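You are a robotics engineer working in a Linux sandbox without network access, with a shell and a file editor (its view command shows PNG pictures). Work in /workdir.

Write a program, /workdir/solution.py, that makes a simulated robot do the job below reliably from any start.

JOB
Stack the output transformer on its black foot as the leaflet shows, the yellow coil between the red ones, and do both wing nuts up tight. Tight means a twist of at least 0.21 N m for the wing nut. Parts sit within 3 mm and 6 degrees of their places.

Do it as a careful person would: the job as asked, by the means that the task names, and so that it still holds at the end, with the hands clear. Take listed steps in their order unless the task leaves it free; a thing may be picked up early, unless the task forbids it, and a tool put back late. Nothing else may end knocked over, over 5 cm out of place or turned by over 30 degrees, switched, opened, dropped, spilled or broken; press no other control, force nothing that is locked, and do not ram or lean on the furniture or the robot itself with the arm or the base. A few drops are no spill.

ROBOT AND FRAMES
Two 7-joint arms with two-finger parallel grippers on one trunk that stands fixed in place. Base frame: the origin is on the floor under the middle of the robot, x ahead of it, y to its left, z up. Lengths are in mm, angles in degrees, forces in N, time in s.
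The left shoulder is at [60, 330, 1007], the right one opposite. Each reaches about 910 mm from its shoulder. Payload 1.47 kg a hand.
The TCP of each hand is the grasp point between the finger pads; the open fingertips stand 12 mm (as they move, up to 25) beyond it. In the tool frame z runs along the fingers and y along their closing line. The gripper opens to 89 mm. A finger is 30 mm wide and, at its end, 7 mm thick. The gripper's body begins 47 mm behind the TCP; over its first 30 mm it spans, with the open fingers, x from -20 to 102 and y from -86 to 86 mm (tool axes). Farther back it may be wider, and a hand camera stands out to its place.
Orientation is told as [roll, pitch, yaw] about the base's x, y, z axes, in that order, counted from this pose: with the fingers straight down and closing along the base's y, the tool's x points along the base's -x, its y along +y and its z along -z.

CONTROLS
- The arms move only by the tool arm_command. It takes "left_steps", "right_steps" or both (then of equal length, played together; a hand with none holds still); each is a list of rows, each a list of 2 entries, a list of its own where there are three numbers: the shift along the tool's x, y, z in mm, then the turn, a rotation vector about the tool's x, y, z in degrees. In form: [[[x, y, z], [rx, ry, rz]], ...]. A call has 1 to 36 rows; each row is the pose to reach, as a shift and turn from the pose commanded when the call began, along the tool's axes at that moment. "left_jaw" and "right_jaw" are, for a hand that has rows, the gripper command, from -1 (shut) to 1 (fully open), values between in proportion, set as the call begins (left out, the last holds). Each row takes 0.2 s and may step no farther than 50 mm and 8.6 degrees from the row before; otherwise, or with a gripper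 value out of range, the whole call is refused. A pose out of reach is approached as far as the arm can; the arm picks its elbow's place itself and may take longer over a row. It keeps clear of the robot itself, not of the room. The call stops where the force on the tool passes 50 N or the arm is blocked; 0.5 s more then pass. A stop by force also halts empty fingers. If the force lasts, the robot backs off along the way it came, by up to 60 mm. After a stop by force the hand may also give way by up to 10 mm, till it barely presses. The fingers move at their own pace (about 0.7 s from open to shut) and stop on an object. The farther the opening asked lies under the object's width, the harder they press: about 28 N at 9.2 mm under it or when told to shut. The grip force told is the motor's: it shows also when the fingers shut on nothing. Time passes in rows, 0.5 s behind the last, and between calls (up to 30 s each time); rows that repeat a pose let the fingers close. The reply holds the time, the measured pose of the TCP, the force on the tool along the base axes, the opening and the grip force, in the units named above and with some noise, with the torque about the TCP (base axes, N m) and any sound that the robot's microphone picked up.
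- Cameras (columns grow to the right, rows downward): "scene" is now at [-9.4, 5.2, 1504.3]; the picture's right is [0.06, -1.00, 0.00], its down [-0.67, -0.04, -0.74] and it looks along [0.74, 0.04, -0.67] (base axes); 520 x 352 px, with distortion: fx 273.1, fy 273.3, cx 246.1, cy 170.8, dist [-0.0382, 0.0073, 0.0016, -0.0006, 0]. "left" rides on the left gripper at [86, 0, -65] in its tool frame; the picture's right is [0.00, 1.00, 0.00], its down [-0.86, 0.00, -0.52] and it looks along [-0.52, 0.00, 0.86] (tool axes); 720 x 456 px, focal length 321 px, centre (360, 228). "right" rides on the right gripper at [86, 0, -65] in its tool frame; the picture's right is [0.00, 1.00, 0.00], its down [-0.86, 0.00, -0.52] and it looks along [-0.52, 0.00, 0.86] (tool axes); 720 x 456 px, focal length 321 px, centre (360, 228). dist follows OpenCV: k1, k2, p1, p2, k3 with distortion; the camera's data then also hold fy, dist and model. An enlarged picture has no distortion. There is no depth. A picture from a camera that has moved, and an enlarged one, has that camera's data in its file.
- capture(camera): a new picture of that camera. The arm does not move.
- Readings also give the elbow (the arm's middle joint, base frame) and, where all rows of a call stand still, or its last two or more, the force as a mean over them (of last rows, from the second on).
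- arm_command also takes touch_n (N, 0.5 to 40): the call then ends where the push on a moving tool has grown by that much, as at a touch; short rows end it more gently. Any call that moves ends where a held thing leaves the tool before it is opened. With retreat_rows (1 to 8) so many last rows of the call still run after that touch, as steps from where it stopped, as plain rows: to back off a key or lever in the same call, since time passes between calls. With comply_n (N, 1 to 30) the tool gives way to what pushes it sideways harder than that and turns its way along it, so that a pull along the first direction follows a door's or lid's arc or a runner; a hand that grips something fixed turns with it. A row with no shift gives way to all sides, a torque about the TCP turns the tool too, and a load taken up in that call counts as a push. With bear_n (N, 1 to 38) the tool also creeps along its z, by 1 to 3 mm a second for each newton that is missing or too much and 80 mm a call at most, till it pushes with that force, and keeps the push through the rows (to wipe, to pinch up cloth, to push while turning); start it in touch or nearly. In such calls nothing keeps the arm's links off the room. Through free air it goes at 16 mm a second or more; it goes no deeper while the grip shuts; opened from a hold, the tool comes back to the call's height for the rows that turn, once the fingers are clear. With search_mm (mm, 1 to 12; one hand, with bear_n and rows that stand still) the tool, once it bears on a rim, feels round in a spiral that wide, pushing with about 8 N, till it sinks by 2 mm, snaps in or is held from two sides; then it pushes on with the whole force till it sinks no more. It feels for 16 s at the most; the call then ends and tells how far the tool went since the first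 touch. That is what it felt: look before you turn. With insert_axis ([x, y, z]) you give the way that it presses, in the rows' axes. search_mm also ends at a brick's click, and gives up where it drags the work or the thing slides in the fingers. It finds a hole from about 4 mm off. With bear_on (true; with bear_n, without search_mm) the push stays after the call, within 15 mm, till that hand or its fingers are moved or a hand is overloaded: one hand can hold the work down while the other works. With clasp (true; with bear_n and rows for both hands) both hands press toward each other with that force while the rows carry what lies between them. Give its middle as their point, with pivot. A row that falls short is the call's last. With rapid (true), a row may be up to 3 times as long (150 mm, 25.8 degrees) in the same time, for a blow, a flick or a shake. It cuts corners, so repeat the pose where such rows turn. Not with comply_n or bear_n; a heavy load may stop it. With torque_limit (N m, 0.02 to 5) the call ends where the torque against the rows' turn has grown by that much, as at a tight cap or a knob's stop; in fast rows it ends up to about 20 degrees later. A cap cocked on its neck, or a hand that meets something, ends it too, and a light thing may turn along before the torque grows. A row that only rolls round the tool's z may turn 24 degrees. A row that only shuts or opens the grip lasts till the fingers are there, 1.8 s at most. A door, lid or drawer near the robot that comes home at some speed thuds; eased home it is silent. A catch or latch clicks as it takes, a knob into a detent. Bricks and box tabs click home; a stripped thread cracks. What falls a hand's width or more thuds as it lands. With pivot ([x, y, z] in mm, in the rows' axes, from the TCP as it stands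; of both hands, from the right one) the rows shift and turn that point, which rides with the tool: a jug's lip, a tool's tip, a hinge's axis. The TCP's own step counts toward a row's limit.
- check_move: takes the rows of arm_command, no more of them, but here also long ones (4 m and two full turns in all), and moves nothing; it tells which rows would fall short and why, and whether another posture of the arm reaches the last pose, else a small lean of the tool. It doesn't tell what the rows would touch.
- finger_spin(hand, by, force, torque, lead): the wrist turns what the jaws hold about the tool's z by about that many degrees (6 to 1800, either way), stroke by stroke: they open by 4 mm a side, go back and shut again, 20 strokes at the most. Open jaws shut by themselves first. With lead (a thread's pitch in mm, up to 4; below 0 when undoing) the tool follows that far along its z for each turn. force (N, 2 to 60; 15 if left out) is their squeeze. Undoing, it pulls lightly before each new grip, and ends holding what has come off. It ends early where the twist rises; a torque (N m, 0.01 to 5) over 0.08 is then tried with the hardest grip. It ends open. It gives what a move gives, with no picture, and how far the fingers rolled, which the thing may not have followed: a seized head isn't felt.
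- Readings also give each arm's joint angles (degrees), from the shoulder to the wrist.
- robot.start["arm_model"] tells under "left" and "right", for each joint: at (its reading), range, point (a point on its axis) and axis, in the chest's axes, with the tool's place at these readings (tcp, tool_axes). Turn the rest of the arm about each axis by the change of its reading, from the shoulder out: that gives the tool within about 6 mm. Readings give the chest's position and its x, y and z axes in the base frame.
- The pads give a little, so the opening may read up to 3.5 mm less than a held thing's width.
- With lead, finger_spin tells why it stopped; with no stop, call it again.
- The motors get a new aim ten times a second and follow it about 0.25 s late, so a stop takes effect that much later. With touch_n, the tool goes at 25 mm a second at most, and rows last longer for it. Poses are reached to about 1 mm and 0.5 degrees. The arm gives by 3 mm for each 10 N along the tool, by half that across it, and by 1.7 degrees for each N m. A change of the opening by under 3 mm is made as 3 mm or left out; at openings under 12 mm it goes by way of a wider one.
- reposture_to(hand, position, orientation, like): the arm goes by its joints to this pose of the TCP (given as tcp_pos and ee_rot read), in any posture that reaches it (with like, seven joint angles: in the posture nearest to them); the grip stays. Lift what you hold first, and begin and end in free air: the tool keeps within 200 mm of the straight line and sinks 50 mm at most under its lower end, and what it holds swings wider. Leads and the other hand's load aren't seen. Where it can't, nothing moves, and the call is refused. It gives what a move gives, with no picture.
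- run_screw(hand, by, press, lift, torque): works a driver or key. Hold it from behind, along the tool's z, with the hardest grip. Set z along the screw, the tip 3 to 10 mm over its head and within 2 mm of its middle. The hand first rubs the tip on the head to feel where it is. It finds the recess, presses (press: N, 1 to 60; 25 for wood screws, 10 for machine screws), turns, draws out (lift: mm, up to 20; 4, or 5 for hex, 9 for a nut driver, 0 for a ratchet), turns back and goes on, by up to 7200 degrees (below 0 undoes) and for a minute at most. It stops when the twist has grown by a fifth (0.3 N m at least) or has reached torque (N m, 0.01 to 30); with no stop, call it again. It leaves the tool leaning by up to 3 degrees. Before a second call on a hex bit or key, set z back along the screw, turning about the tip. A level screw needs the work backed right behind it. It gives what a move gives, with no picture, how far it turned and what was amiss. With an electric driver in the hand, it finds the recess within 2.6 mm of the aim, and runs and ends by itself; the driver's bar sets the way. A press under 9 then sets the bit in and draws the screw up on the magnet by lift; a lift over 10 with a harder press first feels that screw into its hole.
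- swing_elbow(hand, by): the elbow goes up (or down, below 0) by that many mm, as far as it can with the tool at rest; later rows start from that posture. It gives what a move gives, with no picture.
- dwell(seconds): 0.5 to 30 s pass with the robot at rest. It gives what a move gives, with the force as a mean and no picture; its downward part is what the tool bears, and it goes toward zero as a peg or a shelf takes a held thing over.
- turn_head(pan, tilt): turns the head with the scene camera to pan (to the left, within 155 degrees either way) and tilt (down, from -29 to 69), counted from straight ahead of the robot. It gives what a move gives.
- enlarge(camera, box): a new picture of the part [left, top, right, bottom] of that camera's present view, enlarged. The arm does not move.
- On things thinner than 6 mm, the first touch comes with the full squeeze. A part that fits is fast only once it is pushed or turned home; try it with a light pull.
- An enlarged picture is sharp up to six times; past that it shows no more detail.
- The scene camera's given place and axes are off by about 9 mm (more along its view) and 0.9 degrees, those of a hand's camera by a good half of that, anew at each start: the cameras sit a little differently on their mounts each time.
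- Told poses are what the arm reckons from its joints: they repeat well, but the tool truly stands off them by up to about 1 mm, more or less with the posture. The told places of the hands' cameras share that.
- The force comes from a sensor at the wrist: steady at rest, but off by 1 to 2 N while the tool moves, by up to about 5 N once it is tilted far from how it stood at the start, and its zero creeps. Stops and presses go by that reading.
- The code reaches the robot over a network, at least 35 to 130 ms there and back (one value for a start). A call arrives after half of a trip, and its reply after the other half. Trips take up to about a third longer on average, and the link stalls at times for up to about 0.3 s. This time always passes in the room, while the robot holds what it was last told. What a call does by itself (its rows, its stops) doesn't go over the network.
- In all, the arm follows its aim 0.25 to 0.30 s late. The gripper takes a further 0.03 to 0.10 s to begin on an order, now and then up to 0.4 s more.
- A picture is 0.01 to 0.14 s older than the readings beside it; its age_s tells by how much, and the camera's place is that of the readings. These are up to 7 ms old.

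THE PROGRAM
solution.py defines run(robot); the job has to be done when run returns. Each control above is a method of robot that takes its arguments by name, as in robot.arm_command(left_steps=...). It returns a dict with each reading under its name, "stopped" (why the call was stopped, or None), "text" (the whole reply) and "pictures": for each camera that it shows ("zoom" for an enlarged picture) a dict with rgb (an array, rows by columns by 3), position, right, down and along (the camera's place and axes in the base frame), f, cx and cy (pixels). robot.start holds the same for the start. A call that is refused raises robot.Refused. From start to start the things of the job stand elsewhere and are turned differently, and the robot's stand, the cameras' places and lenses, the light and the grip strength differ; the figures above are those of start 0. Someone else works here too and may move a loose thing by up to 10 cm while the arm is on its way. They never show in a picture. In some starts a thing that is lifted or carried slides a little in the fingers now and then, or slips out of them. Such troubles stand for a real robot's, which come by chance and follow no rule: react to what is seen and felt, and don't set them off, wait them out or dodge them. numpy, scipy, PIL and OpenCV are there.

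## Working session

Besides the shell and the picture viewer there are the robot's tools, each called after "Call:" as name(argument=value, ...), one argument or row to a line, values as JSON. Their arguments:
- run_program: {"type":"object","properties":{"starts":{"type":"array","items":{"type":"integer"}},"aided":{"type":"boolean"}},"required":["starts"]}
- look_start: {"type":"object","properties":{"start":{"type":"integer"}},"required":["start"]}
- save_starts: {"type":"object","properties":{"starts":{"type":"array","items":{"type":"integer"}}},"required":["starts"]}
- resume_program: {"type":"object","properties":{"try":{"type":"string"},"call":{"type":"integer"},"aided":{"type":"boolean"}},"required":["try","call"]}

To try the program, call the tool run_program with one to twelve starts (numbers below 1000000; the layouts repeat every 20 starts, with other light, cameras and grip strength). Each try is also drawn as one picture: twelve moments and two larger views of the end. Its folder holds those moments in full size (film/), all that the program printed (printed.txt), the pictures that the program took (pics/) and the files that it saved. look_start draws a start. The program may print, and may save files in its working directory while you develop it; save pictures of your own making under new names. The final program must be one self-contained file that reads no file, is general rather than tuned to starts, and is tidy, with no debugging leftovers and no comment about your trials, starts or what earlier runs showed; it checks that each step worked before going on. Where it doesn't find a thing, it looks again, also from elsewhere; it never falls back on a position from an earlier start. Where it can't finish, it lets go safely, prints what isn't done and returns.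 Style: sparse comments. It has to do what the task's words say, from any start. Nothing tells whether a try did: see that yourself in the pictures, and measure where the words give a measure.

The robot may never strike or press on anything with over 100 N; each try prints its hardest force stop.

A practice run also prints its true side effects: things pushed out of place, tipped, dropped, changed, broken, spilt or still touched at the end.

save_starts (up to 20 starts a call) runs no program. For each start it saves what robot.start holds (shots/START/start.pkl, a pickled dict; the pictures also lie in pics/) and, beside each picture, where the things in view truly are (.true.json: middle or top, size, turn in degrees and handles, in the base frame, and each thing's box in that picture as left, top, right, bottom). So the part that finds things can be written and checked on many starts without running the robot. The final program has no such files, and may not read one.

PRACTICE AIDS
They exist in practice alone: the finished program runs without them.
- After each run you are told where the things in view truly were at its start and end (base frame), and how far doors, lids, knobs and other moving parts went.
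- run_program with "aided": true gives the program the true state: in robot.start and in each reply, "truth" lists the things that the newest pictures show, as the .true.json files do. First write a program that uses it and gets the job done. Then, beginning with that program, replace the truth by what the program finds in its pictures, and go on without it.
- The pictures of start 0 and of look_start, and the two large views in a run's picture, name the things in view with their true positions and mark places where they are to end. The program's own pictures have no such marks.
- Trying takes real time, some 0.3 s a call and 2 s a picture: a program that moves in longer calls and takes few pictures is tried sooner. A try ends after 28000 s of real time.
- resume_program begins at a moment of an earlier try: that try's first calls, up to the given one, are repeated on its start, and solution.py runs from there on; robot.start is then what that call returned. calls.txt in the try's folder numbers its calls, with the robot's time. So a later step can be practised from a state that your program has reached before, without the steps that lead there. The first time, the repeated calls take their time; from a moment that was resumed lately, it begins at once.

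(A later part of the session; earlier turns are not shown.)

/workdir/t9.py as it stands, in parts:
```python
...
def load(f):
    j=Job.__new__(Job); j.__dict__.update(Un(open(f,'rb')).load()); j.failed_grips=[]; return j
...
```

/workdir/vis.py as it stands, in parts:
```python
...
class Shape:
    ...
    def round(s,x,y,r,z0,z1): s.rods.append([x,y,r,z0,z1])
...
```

Call:
run_program(
  starts=[71,72,73,74,75,76,77,78,79,80,81,82],
)

```text
start 71: the program ran to its end; ended at 720 s after 417 calls; force stops 0; side effects: none; picture: runs/048_start71/film.png
truly, at the start (base frame, mm): three-legged iron core middle [756.0, 170.0, 782.0], turned -90.0 degrees; red coil middle [706.0, 305.0, 763.0], turned -90.0 degrees; yellow coil middle [788.0, 305.0, 763.0], turned -90.0 degrees; red coil middle [624.0, 305.0, 763.0], turned -90.0 degrees; iron bar middle [656.0, 170.0, 771.0], turned -90.0 degrees; steel clamp channel middle [711.0, -260.0, 768.0], turned -90.0 degrees; terminal strip middle [781.0, -260.0, 770.0], turned -90.0 degrees; white collar middle [641.0, -230.0, 764.0], turned -90.0 degrees; white collar middle [641.0, -290.0, 764.0], turned -90.0 degrees; wing nut middle [691.0, -410.0, 766.0], turned -20.0 degrees; wing nut middle [771.0, -410.0, 766.0], turned 10.0 degrees
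truly, at the end (base frame, mm): three-legged iron core middle [696.0, -51.0, 786.0], turned -91.0 degrees; red coil middle [695.0, -52.0, 780.0], turned -91.0 degrees; yellow coil middle [696.0, -51.0, 792.0], turned -90.0 degrees; red coil middle [696.0, -51.0, 804.0], turned -91.0 degrees; iron bar middle [697.0, -50.0, 818.0], turned -91.0 degrees; steel clamp channel middle [697.0, -50.0, 821.0], turned -91.0 degrees; terminal strip middle [697.0, -51.0, 846.0], turned -91.0 degrees; wing nut middle [696.0, 4.0, 854.0], turned -27.0 degrees; teal t-shirt middle [684.0, 491.0, 789.0], its own corners (two of the hem, then the upper outer ends) [[692.0, 398.0, 748.0], [665.0, 502.0, 747.0], [813.0, 411.0, 757.0], [624.0, 422.0, 746.0]], the middle of its top edge [716.0, 602.0, 750.0], 12% lying open; folded teal t-shirt middle [707.0, -633.0, 774.0], turned -89.0 degrees; folded teal t-shirt middle [713.0, -628.0, 754.0], turned -91.0 degrees; transformer foot middle [696.0, -50.0, 808.0], turned -91.0 degrees; transformer board middle [686.0, -50.0, 758.0], turned -90.0 degrees

start 72: the program ran to its end; ended at 782 s after 472 calls; force stops 0; side effects: none; picture: runs/048_start72/film.png
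truly, at the start (base frame, mm): three-legged iron core middle [756.0, 170.0, 782.0], turned -90.0 degrees; red coil middle [706.0, 305.0, 763.0], turned -90.0 degrees; yellow coil middle [788.0, 305.0, 763.0], turned -90.0 degrees; red coil middle [624.0, 305.0, 763.0], turned -90.0 degrees; iron bar middle [656.0, 170.0, 771.0], turned -90.0 degrees; steel clamp channel middle [711.0, -260.0, 768.0], turned -90.0 degrees; terminal strip middle [781.0, -260.0, 770.0], turned -90.0 degrees; white collar middle [641.0, -230.0, 764.0], turned -90.0 degrees; white collar middle [641.0, -290.0, 764.0], turned -90.0 degrees; wing nut middle [691.0, -410.0, 766.0], turned -20.0 degrees; wing nut middle [771.0, -410.0, 766.0], turned 10.0 degrees; transformer foot middle [696.0, -50.0, 808.0], turned -90.0 degrees; transformer board middle [686.0, -50.0, 758.0], turned -90.0 degrees
truly, at the end (base frame, mm): three-legged iron core middle [696.0, -51.0, 786.0], turned -90.0 degrees; red coil middle [696.0, -52.0, 780.0], turned -90.0 degrees; yellow coil middle [696.0, -52.0, 792.0], turned -90.0 degrees; red coil middle [696.0, -52.0, 804.0], turned -90.0 degrees; iron bar middle [696.0, -50.0, 818.0], turned -90.0 degrees; steel clamp channel middle [696.0, -50.0, 821.0], turned -91.0 degrees; terminal strip middle [696.0, -50.0, 846.0], turned -90.0 degrees; wing nut middle [695.0, -105.0, 854.0], turned -64.0 degrees; wing nut middle [697.0, 3.0, 854.0], turned -31.0 degrees; teal t-shirt middle [684.0, 491.0, 789.0], its own corners (two of the hem, then the upper outer ends) [[692.0, 398.0, 748.0], [665.0, 502.0, 747.0], [813.0, 411.0, 757.0], [624.0, 422.0, 746.0]], the middle of its top edge [716.0, 602.0, 750.0], 12% lying open; folded teal t-shirt middle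 [707.0, -633.0, 774.0], turned -89.0 degrees; folded teal t-shirt middle [713.0, -628.0, 754.0], turned -91.0 degrees; transformer foot middle [696.0, -51.0, 808.0], turned -91.0 degrees; transformer board middle [686.0, -50.0, 758.0], turned -90.0 degrees

start 73: the program ran to its end; ended at 758 s after 435 calls; force stops 0; side effects: none; picture: runs/048_start73/film.png
truly, at the start (base frame, mm): three-legged iron core middle [756.0, 170.0, 782.0], turned -90.0 degrees; red coil middle [706.0, 305.0, 763.0], turned -90.0 degrees; yellow coil middle [788.0, 305.0, 763.0], turned -90.0 degrees; red coil middle [624.0, 305.0, 763.0], turned -90.0 degrees; iron bar middle [656.0, 170.0, 771.0], turned -90.0 degrees; steel clamp channel middle [711.0, -260.0, 768.0], turned -90.0 degrees; terminal strip middle [781.0, -260.0, 770.0], turned -90.0 degrees; white collar middle [641.0, -230.0, 764.0], turned -90.0 degrees; white collar middle [641.0, -290.0, 764.0], turned -90.0 degrees; wing nut middle [691.0, -410.0, 766.0], turned -20.0 degrees; wing nut middle [771.0, -410.0, 766.0], turned 10.0 degrees
truly, at the end (base frame, mm): three-legged iron core middle [695.0, -50.0, 786.0], turned -91.0 degrees; red coil middle [695.0, -50.0, 780.0], turned -90.0 degrees; yellow coil middle [696.0, -50.0, 792.0], turned -90.0 degrees; red coil middle [696.0, -50.0, 804.0], turned -90.0 degrees; iron bar middle [697.0, -50.0, 818.0], turned -91.0 degrees; steel clamp channel middle [697.0, -50.0, 821.0], turned -91.0 degrees; terminal strip middle [697.0, -50.0, 846.0], turned -91.0 degrees; white collar middle [697.0, 4.0, 834.0], turned -61.0 degrees; wing nut middle [697.0, 4.0, 854.0], turned -29.0 degrees; teal t-shirt middle [684.0,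 491.0, 789.0], its own corners (two of the hem, then the upper outer ends) [[692.0, 398.0, 748.0], [665.0, 502.0, 747.0], [813.0, 411.0, 757.0], [624.0, 422.0, 746.0]], the middle of its top edge [716.0, 602.0, 750.0], 12% lying open; folded teal t-shirt middle [707.0, -633.0, 774.0], turned -89.0 degrees; folded teal t-shirt middle [713.0, -628.0, 754.0], turned -91.0 degrees; transformer foot middle [696.0, -50.0, 808.0], turned -91.0 degrees; transformer board middle [686.0, -50.0, 758.0], turned -90.0 degrees

start 74: the program ran to its end; ended at 747 s after 420 calls; force stops 0; side effects: none; picture: runs/048_start74/film.png
truly, at the start (base frame, mm): three-legged iron core middle [756.0, 170.0, 782.0], turned -90.0 degrees; red coil middle [706.0, 305.0, 763.0], turned -90.0 degrees; yellow coil middle [788.0, 305.0, 763.0], turned -90.0 degrees; red coil middle [624.0, 305.0, 763.0], turned -90.0 degrees; iron bar middle [656.0, 170.0, 771.0], turned -90.0 degrees; steel clamp channel middle [711.0, -260.0, 768.0], turned -90.0 degrees; terminal strip middle [781.0, -260.0, 770.0], turned -90.0 degrees; white collar middle [641.0, -230.0, 764.0], turned -90.0 degrees; white collar middle [641.0, -290.0, 764.0], turned -90.0 degrees; wing nut middle [771.0, -410.0, 766.0], turned 10.0 degrees
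truly, at the end (base frame, mm): three-legged iron core middle [696.0, -51.0, 786.0], turned -90.0 degrees; red coil middle [696.0, -52.0, 804.0], turned -90.0 degrees; yellow coil middle [696.0, -51.0, 792.0], turned -90.0 degrees; red coil middle [696.0, -51.0, 780.0], turned -90.0 degrees; iron bar middle [696.0, -51.0, 818.0], turned -90.0 degrees; steel clamp channel middle [696.0, -51.0, 821.0], turned -91.0 degrees; terminal strip middle [696.0, -51.0, 846.0], turned -90.0 degrees; white collar middle [696.0, -104.0, 834.0], turned -60.0 degrees; wing nut middle [695.0, -105.0, 854.0], turned -56.0 degrees; wing nut middle [696.0, 3.0, 854.0], turned -28.0 degrees; teal t-shirt middle [684.0, 491.0, 789.0], its own corners (two of the hem, then the upper outer ends) [[692.0, 398.0, 748.0], [665.0, 502.0, 747.0], [813.0, 411.0, 757.0], [624.0, 422.0, 746.0]], the middle of its top edge [716.0, 602.0, 750.0], 12% lying open; folded teal t-shirt middle [707.0, -633.0, 774.0], turned -89.0 degrees; folded teal t-shirt middle [713.0, -628.0, 754.0], turned -91.0 degrees; transformer foot middle [696.0, -51.0, 808.0], turned -91.0 degrees; transformer board middle [686.0, -50.0, 758.0], turned -90.0 degrees

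start 75: the program ran to its end; ended at 823 s after 466 calls; force stops 0; side effects: none; picture: runs/048_start75/film.png
truly, at the start (base frame, mm): three-legged iron core middle [756.0, 170.0, 782.0], turned -90.0 degrees; red coil middle [706.0, 305.0, 763.0], turned -90.0 degrees; yellow coil middle [788.0, 305.0, 763.0], turned -90.0 degrees; red coil middle [624.0, 305.0, 763.0], turned -90.0 degrees; iron bar middle [656.0, 170.0, 771.0], turned -90.0 degrees; steel clamp channel middle [711.0, -260.0, 768.0], turned -90.0 degrees; terminal strip middle [781.0, -260.0, 770.0], turned -90.0 degrees; white collar middle [641.0, -230.0, 764.0], turned -90.0 degrees; white collar middle [641.0, -290.0, 764.0], turned -90.0 degrees; wing nut middle [691.0, -410.0, 766.0], turned -20.0 degrees; wing nut middle [771.0, -410.0, 766.0], turned 10.0 degrees; teal t-shirt middle [684.0, 491.0, 789.0], its own corners (two of the hem, then the upper outer ends) [[692.0, 398.0, 748.0], [665.0, 502.0, 747.0], [813.0, 411.0, 757.0], [624.0, 422.0, 746.0]], the middle of its top edge [716.0, 602.0, 750.0], 12% lying open
truly, at the end (base frame, mm): three-legged iron core middle [696.0, -51.0, 786.0], turned -91.0 degrees; red coil middle [697.0, -51.0, 804.0], turned -90.0 degrees; yellow coil middle [697.0, -52.0, 792.0], turned -91.0 degrees; red coil middle [696.0, -52.0, 780.0], turned -91.0 degrees; iron bar middle [696.0, -50.0, 818.0], turned -91.0 degrees; steel clamp channel middle [696.0, -50.0, 821.0], turned -91.0 degrees; terminal strip middle [696.0, -50.0, 846.0], turned -90.0 degrees; wing nut middle [696.0, 4.0, 854.0], turned -28.0 degrees; teal t-shirt middle [684.0, 491.0, 789.0], its own corners (two of the hem, then the upper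 outer ends) [[692.0, 398.0, 748.0], [665.0, 502.0, 747.0], [813.0, 411.0, 757.0], [624.0, 422.0, 746.0]], the middle of its top edge [716.0, 602.0, 750.0], 12% lying open; folded teal t-shirt middle [707.0, -633.0, 774.0], turned -89.0 degrees; folded teal t-shirt middle [713.0, -628.0, 754.0], turned -91.0 degrees; transformer foot middle [696.0, -50.0, 808.0], turned -91.0 degrees; transformer board middle [686.0, -50.0, 758.0], turned -90.0 degrees

start 76: the program ran to its end; ended at 742 s after 432 calls; force stops 0; side effects: none; picture: runs/048_start76/film.png
truly, at the start (base frame, mm): three-legged iron core middle [756.0, 170.0, 782.0], turned -90.0 degrees; red coil middle [706.0, 305.0, 763.0], turned -90.0 degrees; yellow coil middle [788.0, 305.0, 763.0], turned -90.0 degrees; red coil middle [624.0, 305.0, 763.0], turned -90.0 degrees; iron bar middle [656.0, 170.0, 771.0], turned -90.0 degrees; steel clamp channel middle [711.0, -260.0, 768.0], turned -90.0 degrees; terminal strip middle [781.0, -260.0, 770.0], turned -90.0 degrees; white collar middle [641.0, -230.0, 764.0], turned -90.0 degrees; white collar middle [641.0, -290.0, 764.0], turned -90.0 degrees
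truly, at the end (base frame, mm): three-legged iron core middle [695.0, -52.0, 786.0], turned -90.0 degrees; red coil middle [695.0, -51.0, 780.0], turned -90.0 degrees; yellow coil middle [695.0, -52.0, 792.0], turned -90.0 degrees; red coil middle [695.0, -52.0, 804.0], turned -90.0 degrees; iron bar middle [696.0, -51.0, 818.0], turned -90.0 degrees; steel clamp channel middle [695.0, -52.0, 821.0], turned -91.0 degrees; terminal strip middle [696.0, -51.0, 846.0], turned -90.0 degrees; white collar middle [696.0, -105.0, 834.0], turned -60.0 degrees; wing nut middle [696.0, 3.0, 854.0], turned -28.0 degrees; teal t-shirt middle [684.0, 491.0, 789.0], its own corners (two of the hem, then the upper outer ends) [[692.0, 398.0, 748.0], [665.0, 502.0, 747.0], [813.0, 411.0, 757.0], [624.0, 422.0, 746.0]], the middle of its top edge [716.0, 602.0, 750.0], 12% lying open; folded teal t-shirt middle [707.0, -633.0, 774.0], turned -89.0 degrees; folded teal t-shirt middle [713.0, -628.0, 754.0], turned -91.0 degrees; transformer foot middle [695.0, -51.0, 808.0], turned -90.0 degrees; transformer board middle [686.0, -50.0, 758.0], turned -90.0 degrees

start 77: the program ran to its end; ended at 821 s after 493 calls; force stops 0; side effects: none; picture: runs/048_start77/film.png
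truly, at the start (base frame, mm): three-legged iron core middle [756.0, 170.0, 782.0], turned -90.0 degrees; red coil middle [706.0, 305.0, 763.0], turned -90.0 degrees; yellow coil middle [788.0, 305.0, 763.0], turned -90.0 degrees; red coil middle [624.0, 305.0, 763.0], turned -90.0 degrees; iron bar middle [656.0, 170.0, 771.0], turned -90.0 degrees; steel clamp channel middle [711.0, -260.0, 768.0], turned -90.0 degrees; terminal strip middle [781.0, -260.0, 770.0], turned -90.0 degrees; white collar middle [641.0, -230.0, 764.0], turned -90.0 degrees; white collar middle [641.0, -290.0, 764.0], turned -90.0 degrees; wing nut middle [771.0, -410.0, 766.0], turned 10.0 degrees
truly, at the end (base frame, mm): three-legged iron core middle [696.0, -51.0, 786.0], turned -90.0 degrees; red coil middle [696.0, -52.0, 804.0], turned -90.0 degrees; yellow coil middle [696.0, -52.0, 792.0], turned -90.0 degrees; red coil middle [696.0, -51.0, 780.0], turned -90.0 degrees; iron bar middle [696.0, -50.0, 818.0], turned -91.0 degrees; steel clamp channel middle [696.0, -51.0, 821.0], turned -91.0 degrees; terminal strip middle [696.0, -51.0, 846.0], turned -90.0 degrees; white collar middle [697.0, 3.0, 834.0], turned -85.0 degrees; white collar middle [696.0, -105.0, 834.0], turned -39.0 degrees; wing nut middle [697.0, 3.0, 854.0], turned -18.0 degrees; teal t-shirt middle [684.0, 491.0, 789.0], its own corners (two of the hem, then the upper outer ends) [[692.0, 398.0, 748.0], [665.0, 502.0, 747.0], [813.0, 411.0, 757.0], [624.0, 422.0, 746.0]], the middle of its top edge [716.0, 602.0, 750.0], 12% lying open; folded teal t-shirt middle [707.0, -633.0, 774.0], turned -89.0 degrees; folded teal t-shirt middle [713.0, -628.0, 754.0], turned -91.0 degrees; transformer foot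 middle [696.0, -51.0, 808.0], turned -91.0 degrees; transformer board middle [686.0, -50.0, 758.0], turned -90.0 degrees

start 78: the program ran to its end; ended at 734 s after 420 calls; force stops 0; side effects: none; picture: runs/048_start78/film.png
truly, at the start (base frame, mm): three-legged iron core middle [756.0, 170.0, 782.0], turned -90.0 degrees; red coil middle [706.0, 305.0, 763.0], turned -90.0 degrees; yellow coil middle [788.0, 305.0, 763.0], turned -90.0 degrees; red coil middle [624.0, 305.0, 763.0], turned -90.0 degrees; iron bar middle [656.0, 170.0, 771.0], turned -90.0 degrees; steel clamp channel middle [711.0, -260.0, 768.0], turned -90.0 degrees; terminal strip middle [781.0, -260.0, 770.0], turned -90.0 degrees; white collar middle [641.0, -230.0, 764.0], turned -90.0 degrees; white collar middle [641.0, -290.0, 764.0], turned -90.0 degrees; wing nut middle [771.0, -410.0, 766.0], turned 10.0 degrees; folded teal t-shirt middle [707.0, -633.0, 774.0], turned -89.0 degrees
truly, at the end (base frame, mm): three-legged iron core middle [695.0, -51.0, 786.0], turned -90.0 degrees; red coil middle [695.0, -51.0, 780.0], turned -90.0 degrees; yellow coil middle [695.0, -51.0, 792.0], turned -90.0 degrees; red coil middle [696.0, -51.0, 804.0], turned -90.0 degrees; iron bar middle [696.0, -50.0, 818.0], turned -91.0 degrees; steel clamp channel middle [696.0, -50.0, 821.0], turned -91.0 degrees; terminal strip middle [696.0, -51.0, 846.0], turned -90.0 degrees; white collar middle [697.0, 3.0, 834.0], turned -60.0 degrees; wing nut middle [696.0, 3.0, 854.0], turned -28.0 degrees; teal t-shirt middle [684.0, 491.0, 789.0], its own corners (two of the hem, then the upper outer ends) [[692.0, 398.0, 748.0], [665.0, 502.0, 747.0], [813.0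, 411.0, 757.0], [624.0, 422.0, 746.0]], the middle of its top edge [716.0, 602.0, 750.0], 12% lying open; folded teal t-shirt middle [707.0, -633.0, 774.0], turned -89.0 degrees; folded teal t-shirt middle [713.0, -628.0, 754.0], turned -91.0 degrees; transformer foot middle [696.0, -51.0, 808.0], turned -91.0 degrees; transformer board middle [686.0, -50.0, 758.0], turned -90.0 degrees

start 79: the program ran to its end; ended at 809 s after 456 calls; force stops 0; side effects: none; picture: runs/048_start79/film.png
truly, at the start (base frame, mm): three-legged iron core middle [756.0, 170.0, 782.0], turned -90.0 degrees; red coil middle [706.0, 305.0, 763.0], turned -90.0 degrees; yellow coil middle [788.0, 305.0, 763.0], turned -90.0 degrees; red coil middle [624.0, 305.0, 763.0], turned -90.0 degrees; iron bar middle [656.0, 170.0, 771.0], turned -90.0 degrees; steel clamp channel middle [711.0, -260.0, 768.0], turned -90.0 degrees; terminal strip middle [781.0, -260.0, 770.0], turned -90.0 degrees; white collar middle [641.0, -230.0, 764.0], turned -90.0 degrees; white collar middle [641.0, -290.0, 764.0], turned -90.0 degrees; transformer foot middle [696.0, -50.0, 808.0], turned -90.0 degrees; transformer board middle [686.0, -50.0, 758.0], turned -90.0 degrees; teal t-shirt middle [683.0, 492.0, 789.0], its own corners (two of the hem, then the upper outer ends) [[692.0, 398.0, 748.0], [664.0, 502.0, 747.0], [812.0, 411.0, 757.0], [624.0, 423.0, 746.0]], the middle of its top edge [716.0, 602.0, 750.0], 12% lying open
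truly, at the end (base frame, mm): three-legged iron core middle [696.0, -51.0, 786.0], turned -90.0 degrees; red coil middle [696.0, -52.0, 780.0], turned -90.0 degrees; yellow coil middle [696.0, -52.0, 792.0], turned -90.0 degrees; red coil middle [696.0, -52.0, 804.0], turned -90.0 degrees; iron bar middle [695.0, -51.0, 818.0], turned -91.0 degrees; steel clamp channel middle [695.0, -50.0, 821.0], turned -90.0 degrees; terminal strip middle [696.0, -51.0, 846.0], turned -90.0 degrees; wing nut middle [695.0, -105.0, 854.0], turned -57.0 degrees; wing nut middle [696.0, 3.0, 854.0], turned -28.0 degrees; teal t-shirt middle [683.0, 492.0, 789.0], its own corners (two of the hem, then the upper outer ends) [[692.0, 398.0, 748.0], [664.0, 502.0, 747.0], [812.0, 411.0, 757.0], [624.0, 423.0, 746.0]], the middle of its top edge [716.0, 602.0, 750.0], 12% lying open; folded teal t-shirt middle [707.0, -632.0, 774.0], turned -89.0 degrees; folded teal t-shirt middle [713.0, -628.0, 754.0], turned -91.0 degrees; transformer foot middle [696.0, -51.0, 808.0], turned -90.0 degrees; transformer board middle [686.0, -50.0, 758.0], turned -90.0 degrees

start 80: the program ran to its end; ended at 822 s after 487 calls; force stops 0; side effects: none; picture: runs/048_start80/film.png
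truly, at the start (base frame, mm): three-legged iron core middle [756.0, 170.0, 782.0], turned -90.0 degrees; red coil middle [706.0, 305.0, 763.0], turned -90.0 degrees; yellow coil middle [788.0, 305.0, 763.0], turned -90.0 degrees; red coil middle [624.0, 305.0, 763.0], turned -90.0 degrees; iron bar middle [656.0, 170.0, 771.0], turned -90.0 degrees; steel clamp channel middle [711.0, -260.0, 768.0], turned -90.0 degrees; terminal strip middle [781.0, -260.0, 770.0], turned -90.0 degrees; white collar middle [641.0, -230.0, 764.0], turned -90.0 degrees; white collar middle [641.0, -290.0, 764.0], turned -90.0 degrees; wing nut middle [691.0, -410.0, 766.0], turned -20.0 degrees; wing nut middle [771.0, -410.0, 766.0], turned 10.0 degrees
truly, at the end (base frame, mm): three-legged iron core middle [696.0, -51.0, 786.0], turned -90.0 degrees; red coil middle [696.0, -52.0, 804.0], turned -89.0 degrees; yellow coil middle [696.0, -52.0, 792.0], turned -89.0 degrees; red coil middle [695.0, -52.0, 780.0], turned -90.0 degrees; iron bar middle [697.0, -51.0, 818.0], turned -90.0 degrees; steel clamp channel middle [696.0, -50.0, 821.0], turned -90.0 degrees; terminal strip middle [696.0, -50.0, 846.0], turned -90.0 degrees; wing nut middle [696.0, 3.0, 854.0], turned -32.0 degrees; teal t-shirt middle [684.0, 491.0, 789.0], its own corners (two of the hem, then the upper outer ends) [[692.0, 398.0, 748.0], [665.0, 502.0, 747.0], [813.0, 411.0, 757.0], [624.0, 422.0, 746.0]], the middle of its top edge [716.0, 602.0, 750.0], 12% lying open; folded teal t-shirt middle [707.0, -633.0, 774.0], turned -89.0 degrees; folded teal t-shirt middle [713.0, -628.0, 754.0], turned -91.0 degrees; transformer foot middle [696.0, -51.0, 808.0], turned -91.0 degrees; transformer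 board middle [686.0, -50.0, 758.0], turned -90.0 degrees

start 81: the program ran to its end; ended at 707 s after 425 calls; force stops 0; side effects: none; picture: runs/048_start81/film.png
truly, at the start (base frame, mm): three-legged iron core middle [756.0, 170.0, 782.0], turned -90.0 degrees; red coil middle [706.0, 305.0, 763.0], turned -90.0 degrees; yellow coil middle [788.0, 305.0, 763.0], turned -90.0 degrees; red coil middle [624.0, 305.0, 763.0], turned -90.0 degrees; iron bar middle [656.0, 170.0, 771.0], turned -90.0 degrees; steel clamp channel middle [711.0, -260.0, 768.0], turned -90.0 degrees; terminal strip middle [781.0, -260.0, 770.0], turned -90.0 degrees; white collar middle [641.0, -230.0, 764.0], turned -90.0 degrees; white collar middle [641.0, -290.0, 764.0], turned -90.0 degrees; wing nut middle [771.0, -410.0, 766.0], turned 10.0 degrees; teal t-shirt middle [684.0, 491.0, 789.0], its own corners (two of the hem, then the upper outer ends) [[692.0, 398.0, 748.0], [665.0, 502.0, 747.0], [813.0, 411.0, 757.0], [624.0, 422.0, 746.0]], the middle of its top edge [716.0, 602.0, 750.0], 12% lying open; folded teal t-shirt middle [707.0, -633.0, 774.0], turned -89.0 degrees
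truly, at the end (base frame, mm): three-legged iron core middle [695.0, -51.0, 786.0], turned -90.0 degrees; red coil middle [696.0, -51.0, 780.0], turned -90.0 degrees; yellow coil middle [696.0, -51.0, 792.0], turned -90.0 degrees; red coil middle [696.0, -51.0, 804.0], turned -90.0 degrees; iron bar middle [696.0, -51.0, 818.0], turned -91.0 degrees; steel clamp channel middle [697.0, -51.0, 821.0], turned -91.0 degrees; terminal strip middle [696.0, -51.0, 846.0], turned -90.0 degrees; white collar middle [696.0, 4.0, 834.0], turned -60.0 degrees; wing nut middle [696.0, 4.0, 854.0], turned -30.0 degrees; teal t-shirt middle [684.0, 491.0, 789.0], its own corners (two of the hem, then the upper outer ends) [[692.0, 398.0, 748.0], [665.0, 502.0, 747.0], [813.0, 411.0, 757.0], [624.0, 422.0, 746.0]], the middle of its top edge [716.0, 602.0, 750.0], 12% lying open; folded teal t-shirt middle [707.0, -633.0, 774.0], turned -89.0 degrees; folded teal t-shirt middle [713.0, -628.0, 754.0], turned -91.0 degrees; transformer foot middle [696.0, -50.0, 808.0], turned -91.0 degrees; transformer board middle [686.0, -50.0, 758.0], turned -90.0 degrees

start 82: the program ran to its end; ended at 756 s after 435 calls; force stops 0; side effects: none; picture: runs/048_start82/film.png
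truly, at the start (base frame, mm): three-legged iron core middle [756.0, 170.0, 782.0], turned -90.0 degrees; red coil middle [706.0, 305.0, 763.0], turned -90.0 degrees; yellow coil middle [788.0, 305.0, 763.0], turned -90.0 degrees; red coil middle [624.0, 305.0, 763.0], turned -90.0 degrees; iron bar middle [656.0, 170.0, 771.0], turned -90.0 degrees; steel clamp channel middle [711.0, -260.0, 768.0], turned -90.0 degrees; terminal strip middle [781.0, -260.0, 770.0], turned -90.0 degrees; white collar middle [641.0, -230.0, 764.0], turned -90.0 degrees; white collar middle [641.0, -290.0, 764.0], turned -90.0 degrees; wing nut middle [771.0, -410.0, 766.0], turned 10.0 degrees; folded teal t-shirt middle [707.0, -633.0, 774.0], turned -89.0 degrees
truly, at the end (base frame, mm): three-legged iron core middle [696.0, -51.0, 786.0], turned -91.0 degrees; red coil middle [695.0, -51.0, 780.0], turned -90.0 degrees; yellow coil middle [696.0, -51.0, 792.0], turned -90.0 degrees; red coil middle [696.0, -51.0, 804.0], turned -90.0 degrees; iron bar middle [696.0, -52.0, 818.0], turned -91.0 degrees; steel clamp channel middle [697.0, -51.0, 821.0], turned -91.0 degrees; terminal strip middle [697.0, -51.0, 846.0], turned -91.0 degrees; white collar middle [696.0, -105.0, 834.0], turned -61.0 degrees; wing nut middle [697.0, 3.0, 854.0], turned -27.0 degrees; teal t-shirt middle [684.0, 491.0, 789.0], its own corners (two of the hem, then the upper outer ends) [[692.0, 398.0, 748.0], [665.0, 502.0, 747.0], [813.0, 411.0, 757.0], [624.0, 422.0, 746.0]], the middle of its top edge [716.0, 602.0, 750.0], 12% lying open; folded teal t-shirt middle [707.0, -633.0, 774.0], turned -89.0 degrees; folded teal t-shirt middle [713.0, -628.0, 754.0], turned -91.0 degrees; transformer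 foot middle [696.0, -51.0, 808.0], turned -91.0 degrees; transformer board middle [686.0, -50.0, 758.0], turned -90.0 degrees
```

```bash
cd /workdir; for d in runs/048_start*; do echo "$d printed=$(wc -c < $d/printed.txt) pics=$(ls $d/pics/*.png | wc -l) full=$(ls $d/pics/*.png | grep -v zoom | sed 's/.*\///;s/.png//' | tail -n +6 | tr '\n' ' ') stops=$(grep -c -i 'stop' $d/calls.txt) repost=$(grep -c reposture $d/calls.txt)"; done; ls runs/048_start71/film; cat fin.py; python3 fin.py 048
```

```text
runs/048_start71 printed=0 pics=56 full= stops=0 repost=2
runs/048_start72 printed=0 pics=66 full=017_right 228_right  stops=0 repost=2
runs/048_start73 printed=0 pics=61 full=205_right  stops=0 repost=2
runs/048_start74 printed=0 pics=56 full= stops=0 repost=2
runs/048_start75 printed=0 pics=74 full=032_right 063_left  stops=0 repost=2
runs/048_start76 printed=0 pics=60 full=180_right  stops=0 repost=2
runs/048_start77 printed=0 pics=80 full=019_right 151_right 163_right 179_right 201_right  stops=0 repost=2
runs/048_start78 printed=0 pics=56 full= stops=0 repost=2
runs/048_start79 printed=0 pics=63 full=154_right  stops=0 repost=2
runs/048_start80 printed=0 pics=73 full=017_right 080_left 165_left  stops=0 repost=2
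runs/048_start81 printed=0 pics=56 full= stops=0 repost=2
runs/048_start82 printed=0 pics=61 full=092_right 095_left  stops=0 repost=2
00_0s.png
01_36s.png
02_76s.png
03_101s.png
04_129s.png
05_165s.png
06_236s.png
07_298s.png
08_370s.png
09_458s.png
10_631s.png
11_720s.png
import sys,glob,cv2,numpy as np
ims=[]
for d in sorted(glob.glob('runs/'+sys.argv[1]+'*')):
    z=sorted(glob.glob(d+'/pics/*zoom*.png'))[-2:]
    row=[cv2.resize(cv2.imread(f),(360,228)) for f in z]
    im=np.hstack(row); cv2.putText(im,d.split('_')[-1],(4,16),0,0.6,(0,0,255),2); ims.append(im)
while len(ims)%2: ims.append(ims[0]*0)
cv2.imwrite('pics/m.png',np.vstack([np.hstack(ims[i:i+2]) for i in range(0,len(ims),2)]))
```

View /workdir/pics/m.png

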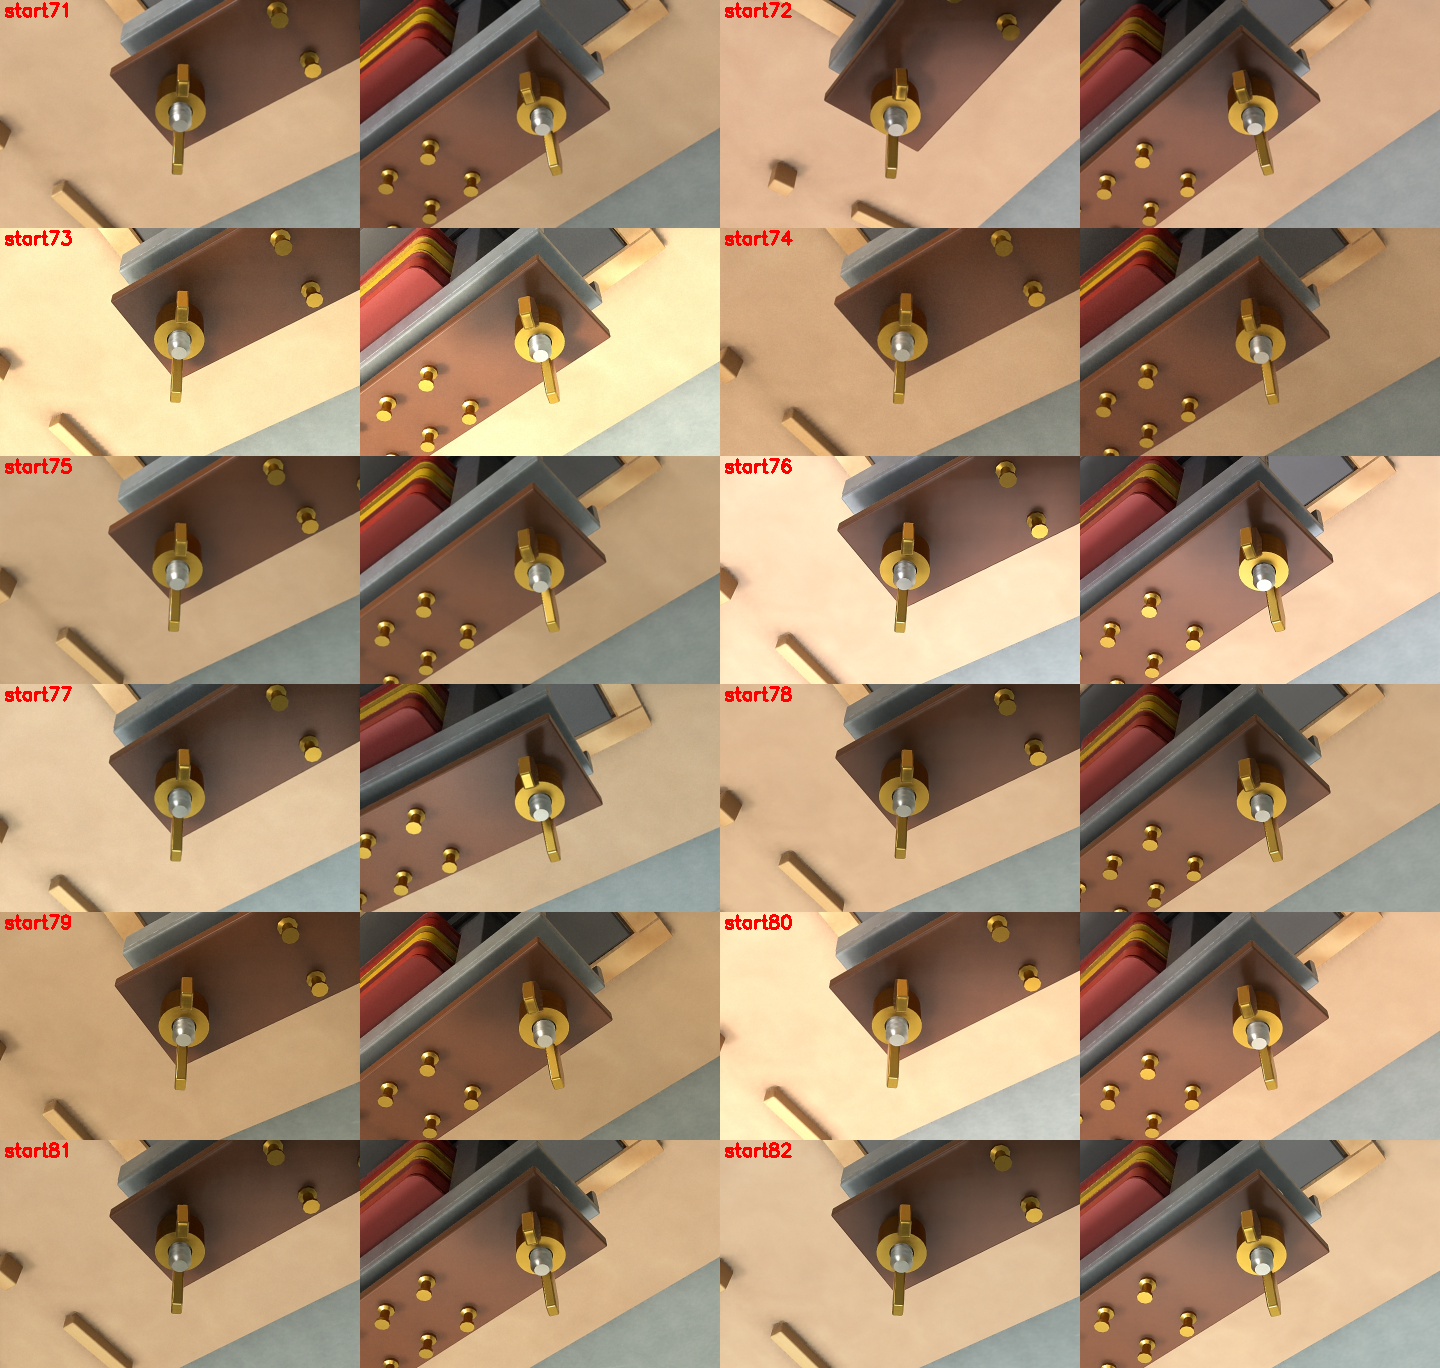

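View /workdir/runs/048_start77/film.png

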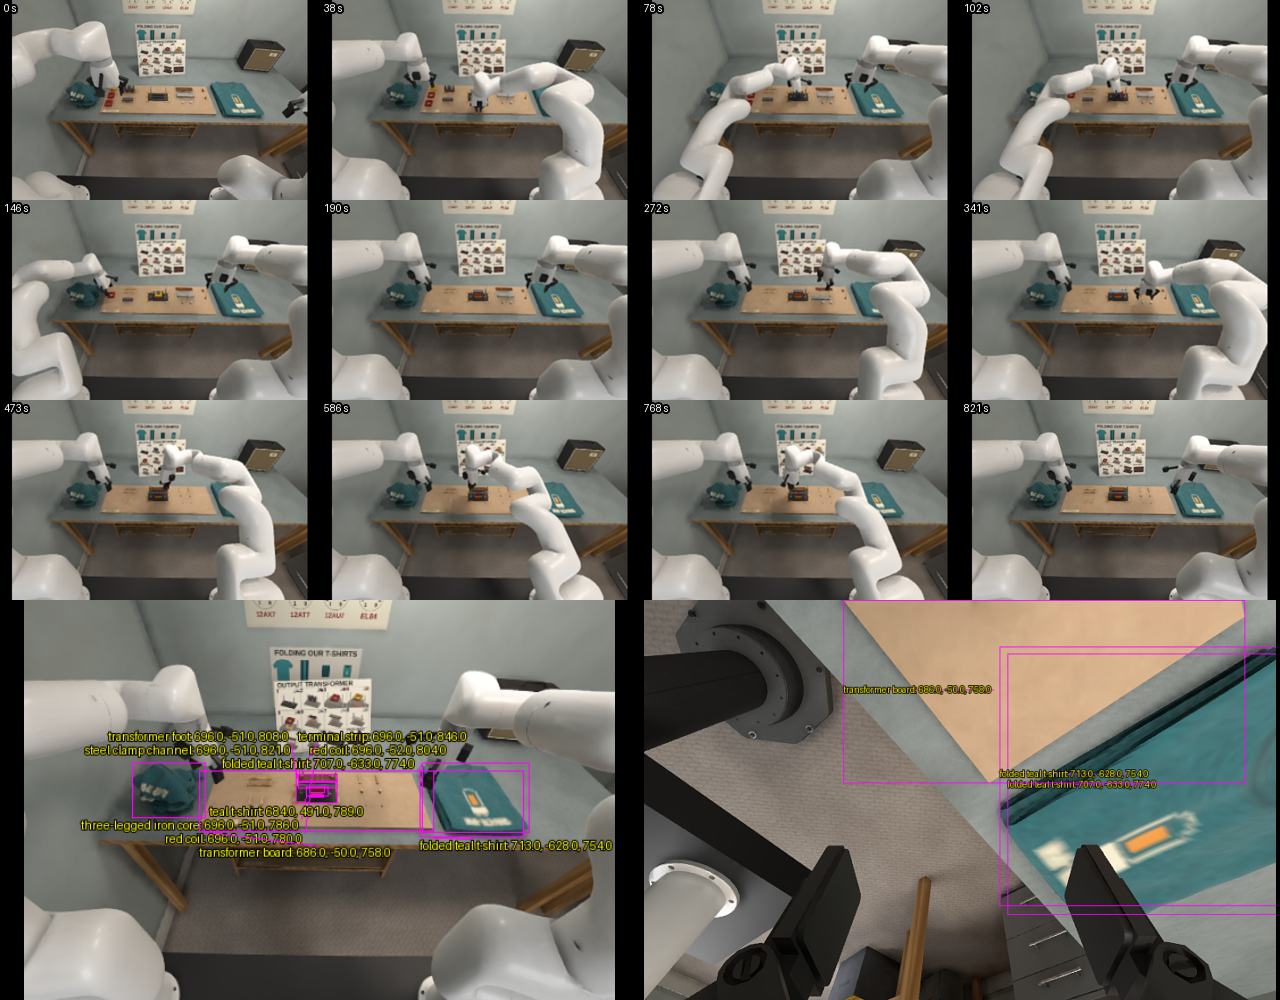

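```bash
cd /workdir && cat > ex.py <<'E'
import glob,cv2,numpy as np,sys
rows=[]
for d in sorted(glob.glob('runs/'+sys.argv[1]+'*')):
    z=sorted(glob.glob(d+'/pics/*.png'))[3:]
    full=[i for i,f in enumerate(z) if 'zoom' not in f][2:]
    last=-9
    for i in full:
        if int(z[i].split('/')[-1][:3])<22: continue
        ims=[]
        for f in z[i-2:i+7]:
            im=cv2.resize(cv2.imread(f),(192,122),interpolation=cv2.INTER_AREA); cv2.putText(im,d[-2:]+':'+f.split('/')[-1][:3],(4,14),0,0.5,(0,0,255),2); ims.append(im)
        rows.append(np.hstack(ims))
cv2.imwrite('pics/m.png',np.vstack(rows))
E
python3 ex.py 048
```

```text
(no output)
```

View /workdir/pics/m.png

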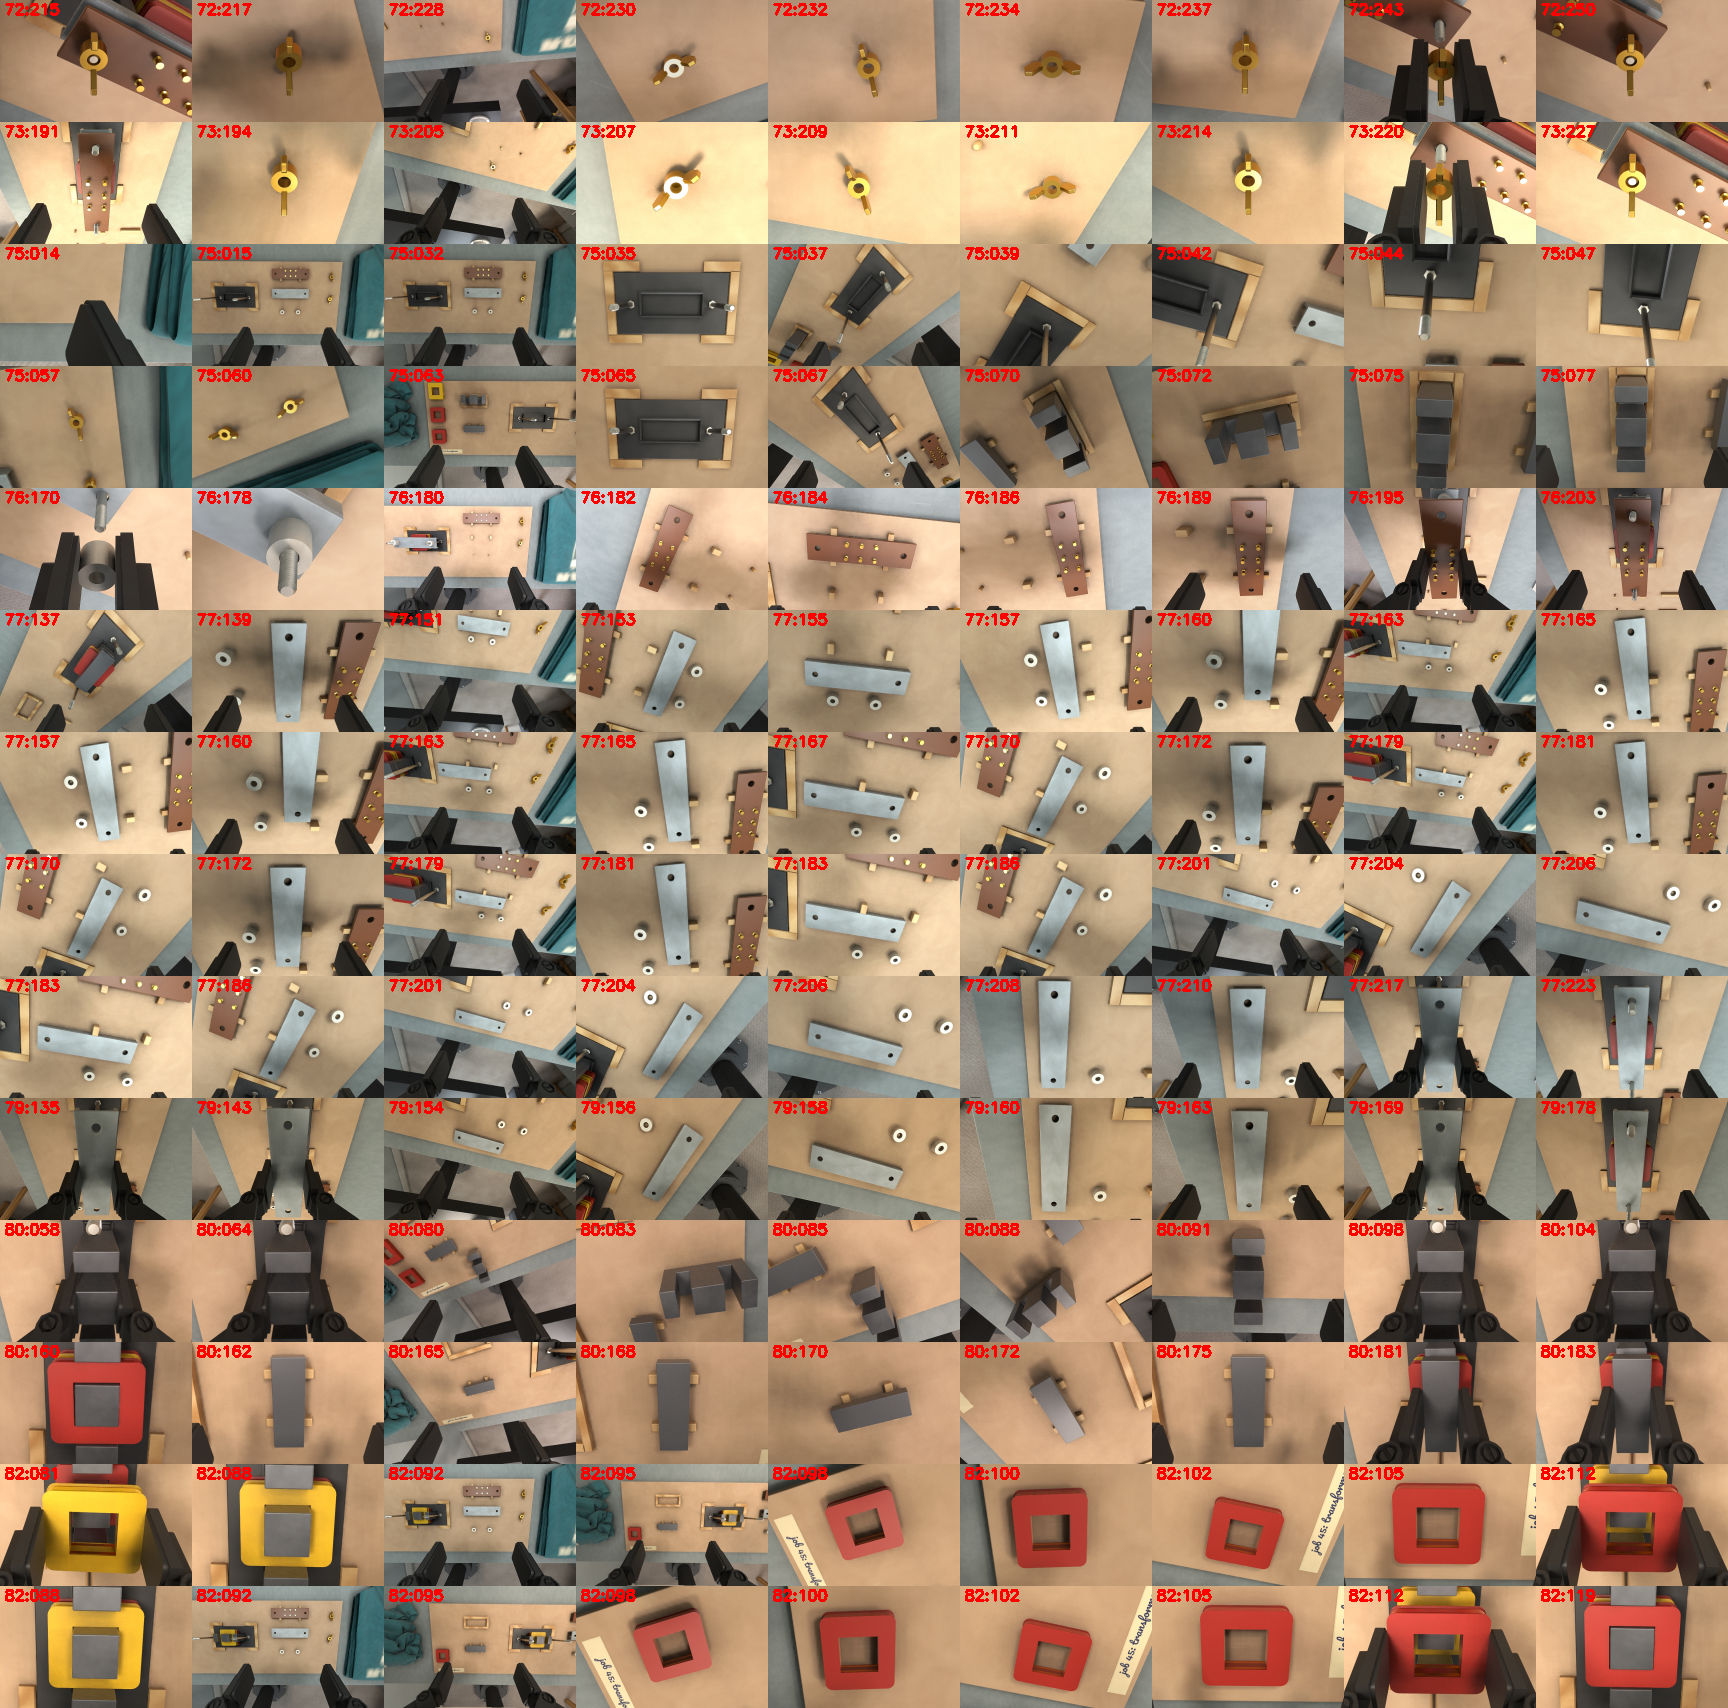

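```bash
cd /workdir && python3 - <<'E'
import cv2,numpy as np,glob,json
def row(d,ns):
    out=[]
    for n in ns:
        f=glob.glob(f'runs/{d}/pics/{n:03d}_*.png')[0]; im=cv2.resize(cv2.imread(f),(432,274)); j=json.load(open(f[:-3]+'json'))
        cv2.putText(im,f'{d[-2:]}:{n}',(4,16),0,0.6,(0,0,255),2); out.append(im); print(d,n,np.round(j['position'],1),np.round(j['along'],3))
    return np.hstack(out)
for d,a,b in (('048_start79',120,180),('048_start80',30,115)): print(d,[f.split('/')[-1][:3] for f in sorted(glob.glob(f'runs/{d}/pics/*.png')) if a<int(f.split('/')[-1][:3])<b])
cv2.imwrite('pics/m.png',np.vstack([row('048_start79',[135,143,169,178]),row('048_start80',[58,64,98,104])]))
E
sed -n 112,140p runs/048_start79/calls.txt | tr '\n' ';'; echo; sed -n 30,95p runs/048_start80/calls.txt | tr '\n' ';'
```

```text
048_start79 ['123', '126', '128', '135', '143', '154', '156', '158', '160', '163', '169', '178']
048_start80 ['033', '035', '038', '046', '052', '058', '064', '080', '083', '085', '088', '091', '098', '104', '111', '114']
048_start79 135 [695.   35.1 968. ] [ 0.    -0.512 -0.859]
048_start79 143 [695.9  36.3 966.7] [-0.015 -0.516 -0.857]
048_start79 169 [695.3  35.  969.1] [-0.001 -0.513 -0.858]
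048_start79 178 [691.5  34.7 954.2] [-0.002 -0.517 -0.856]
048_start80 58 [ 697.3 -119.3  916.6] [-0.016  0.319 -0.948]
048_start80 64 [ 698.  -118.8  915.7] [-0.019  0.318 -0.948]
048_start80 98 [ 696.8 -118.   916. ] [-0.006  0.316 -0.949]
048_start80 104 [ 697.7 -118.7  916.5] [-0.012  0.313 -0.95 ]
112 200.8 s arm_command;113 214.2 s arm_command;114 220.1 s arm_command;115 223.3 s arm_command;116 224.7 s arm_command;117 224.7 s enlarge;118 226.6 s arm_command;119 230.4 s arm_command;120 232.1 s arm_command;121 233.1 s arm_command;122 234.3 s arm_command;123 235.5 s arm_command;124 236.7 s arm_command;125 239.5 s arm_command;126 239.5 s capture;127 242.7 s arm_command;128 242.7 s enlarge;129 245.9 s arm_command;130 246.0 s enlarge;131 249.2 s arm_command;132 249.3 s enlarge;133 255.1 s arm_command;134 255.2 s enlarge;135 256.8 s arm_command;136 258.4 s arm_command;137 260.0 s arm_command;138 261.4 s arm_command;139 265.4 s arm_command;140 265.5 s enlarge;
30 57.4 s arm_command;31 57.5 s enlarge;32 59.0 s arm_command;33 61.8 s arm_command;34 63.0 s arm_command;35 64.4 s arm_command;36 69.5 s arm_command;37 69.6 s enlarge;38 71.2 s arm_command;39 73.0 s arm_command;40 74.8 s arm_command;41 76.2 s arm_command;42 76.2 s enlarge;43 77.8 s arm_command;44 79.5 s arm_command;45 81.3 s arm_command;46 82.7 s arm_command;47 82.7 s enlarge;48 84.4 s arm_command;49 86.1 s arm_command;50 87.9 s arm_command;51 89.3 s arm_command;52 89.3 s enlarge;53 90.9 s arm_command;54 92.6 s arm_command;55 94.5 s arm_command;56 95.9 s arm_command;57 97.6 s arm_command;58 102.6 s arm_command;59 105.0 s arm_command;60 106.0 s arm_command;61 107.6 s arm_command;62 108.8 s arm_command;63 109.8 s arm_command;64 111.3 s arm_command;65 111.4 s capture;66 114.6 s arm_command;67 114.7 s enlarge;68 117.9 s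 arm_command;69 117.9 s enlarge;70 121.2 s arm_command;71 121.2 s enlarge;72 127.8 s arm_command;73 127.8 s enlarge;74 129.3 s arm_command;75 132.1 s arm_command;76 133.1 s arm_command;77 134.5 s arm_command;78 139.5 s arm_command;79 139.6 s enlarge;80 141.1 s arm_command;81 143.1 s arm_command;82 144.9 s arm_command;83 146.3 s arm_command;84 146.4 s enlarge;85 148.7 s arm_command;86 151.6 s arm_command;87 154.2 s arm_command;88 156.5 s arm_command;89 157.7 s arm_command;90 157.7 s enlarge;91 161.1 s arm_command;92 161.2 s enlarge;93 162.7 s arm_command;94 164.3 s arm_command;95 166.0 s arm_command;
```

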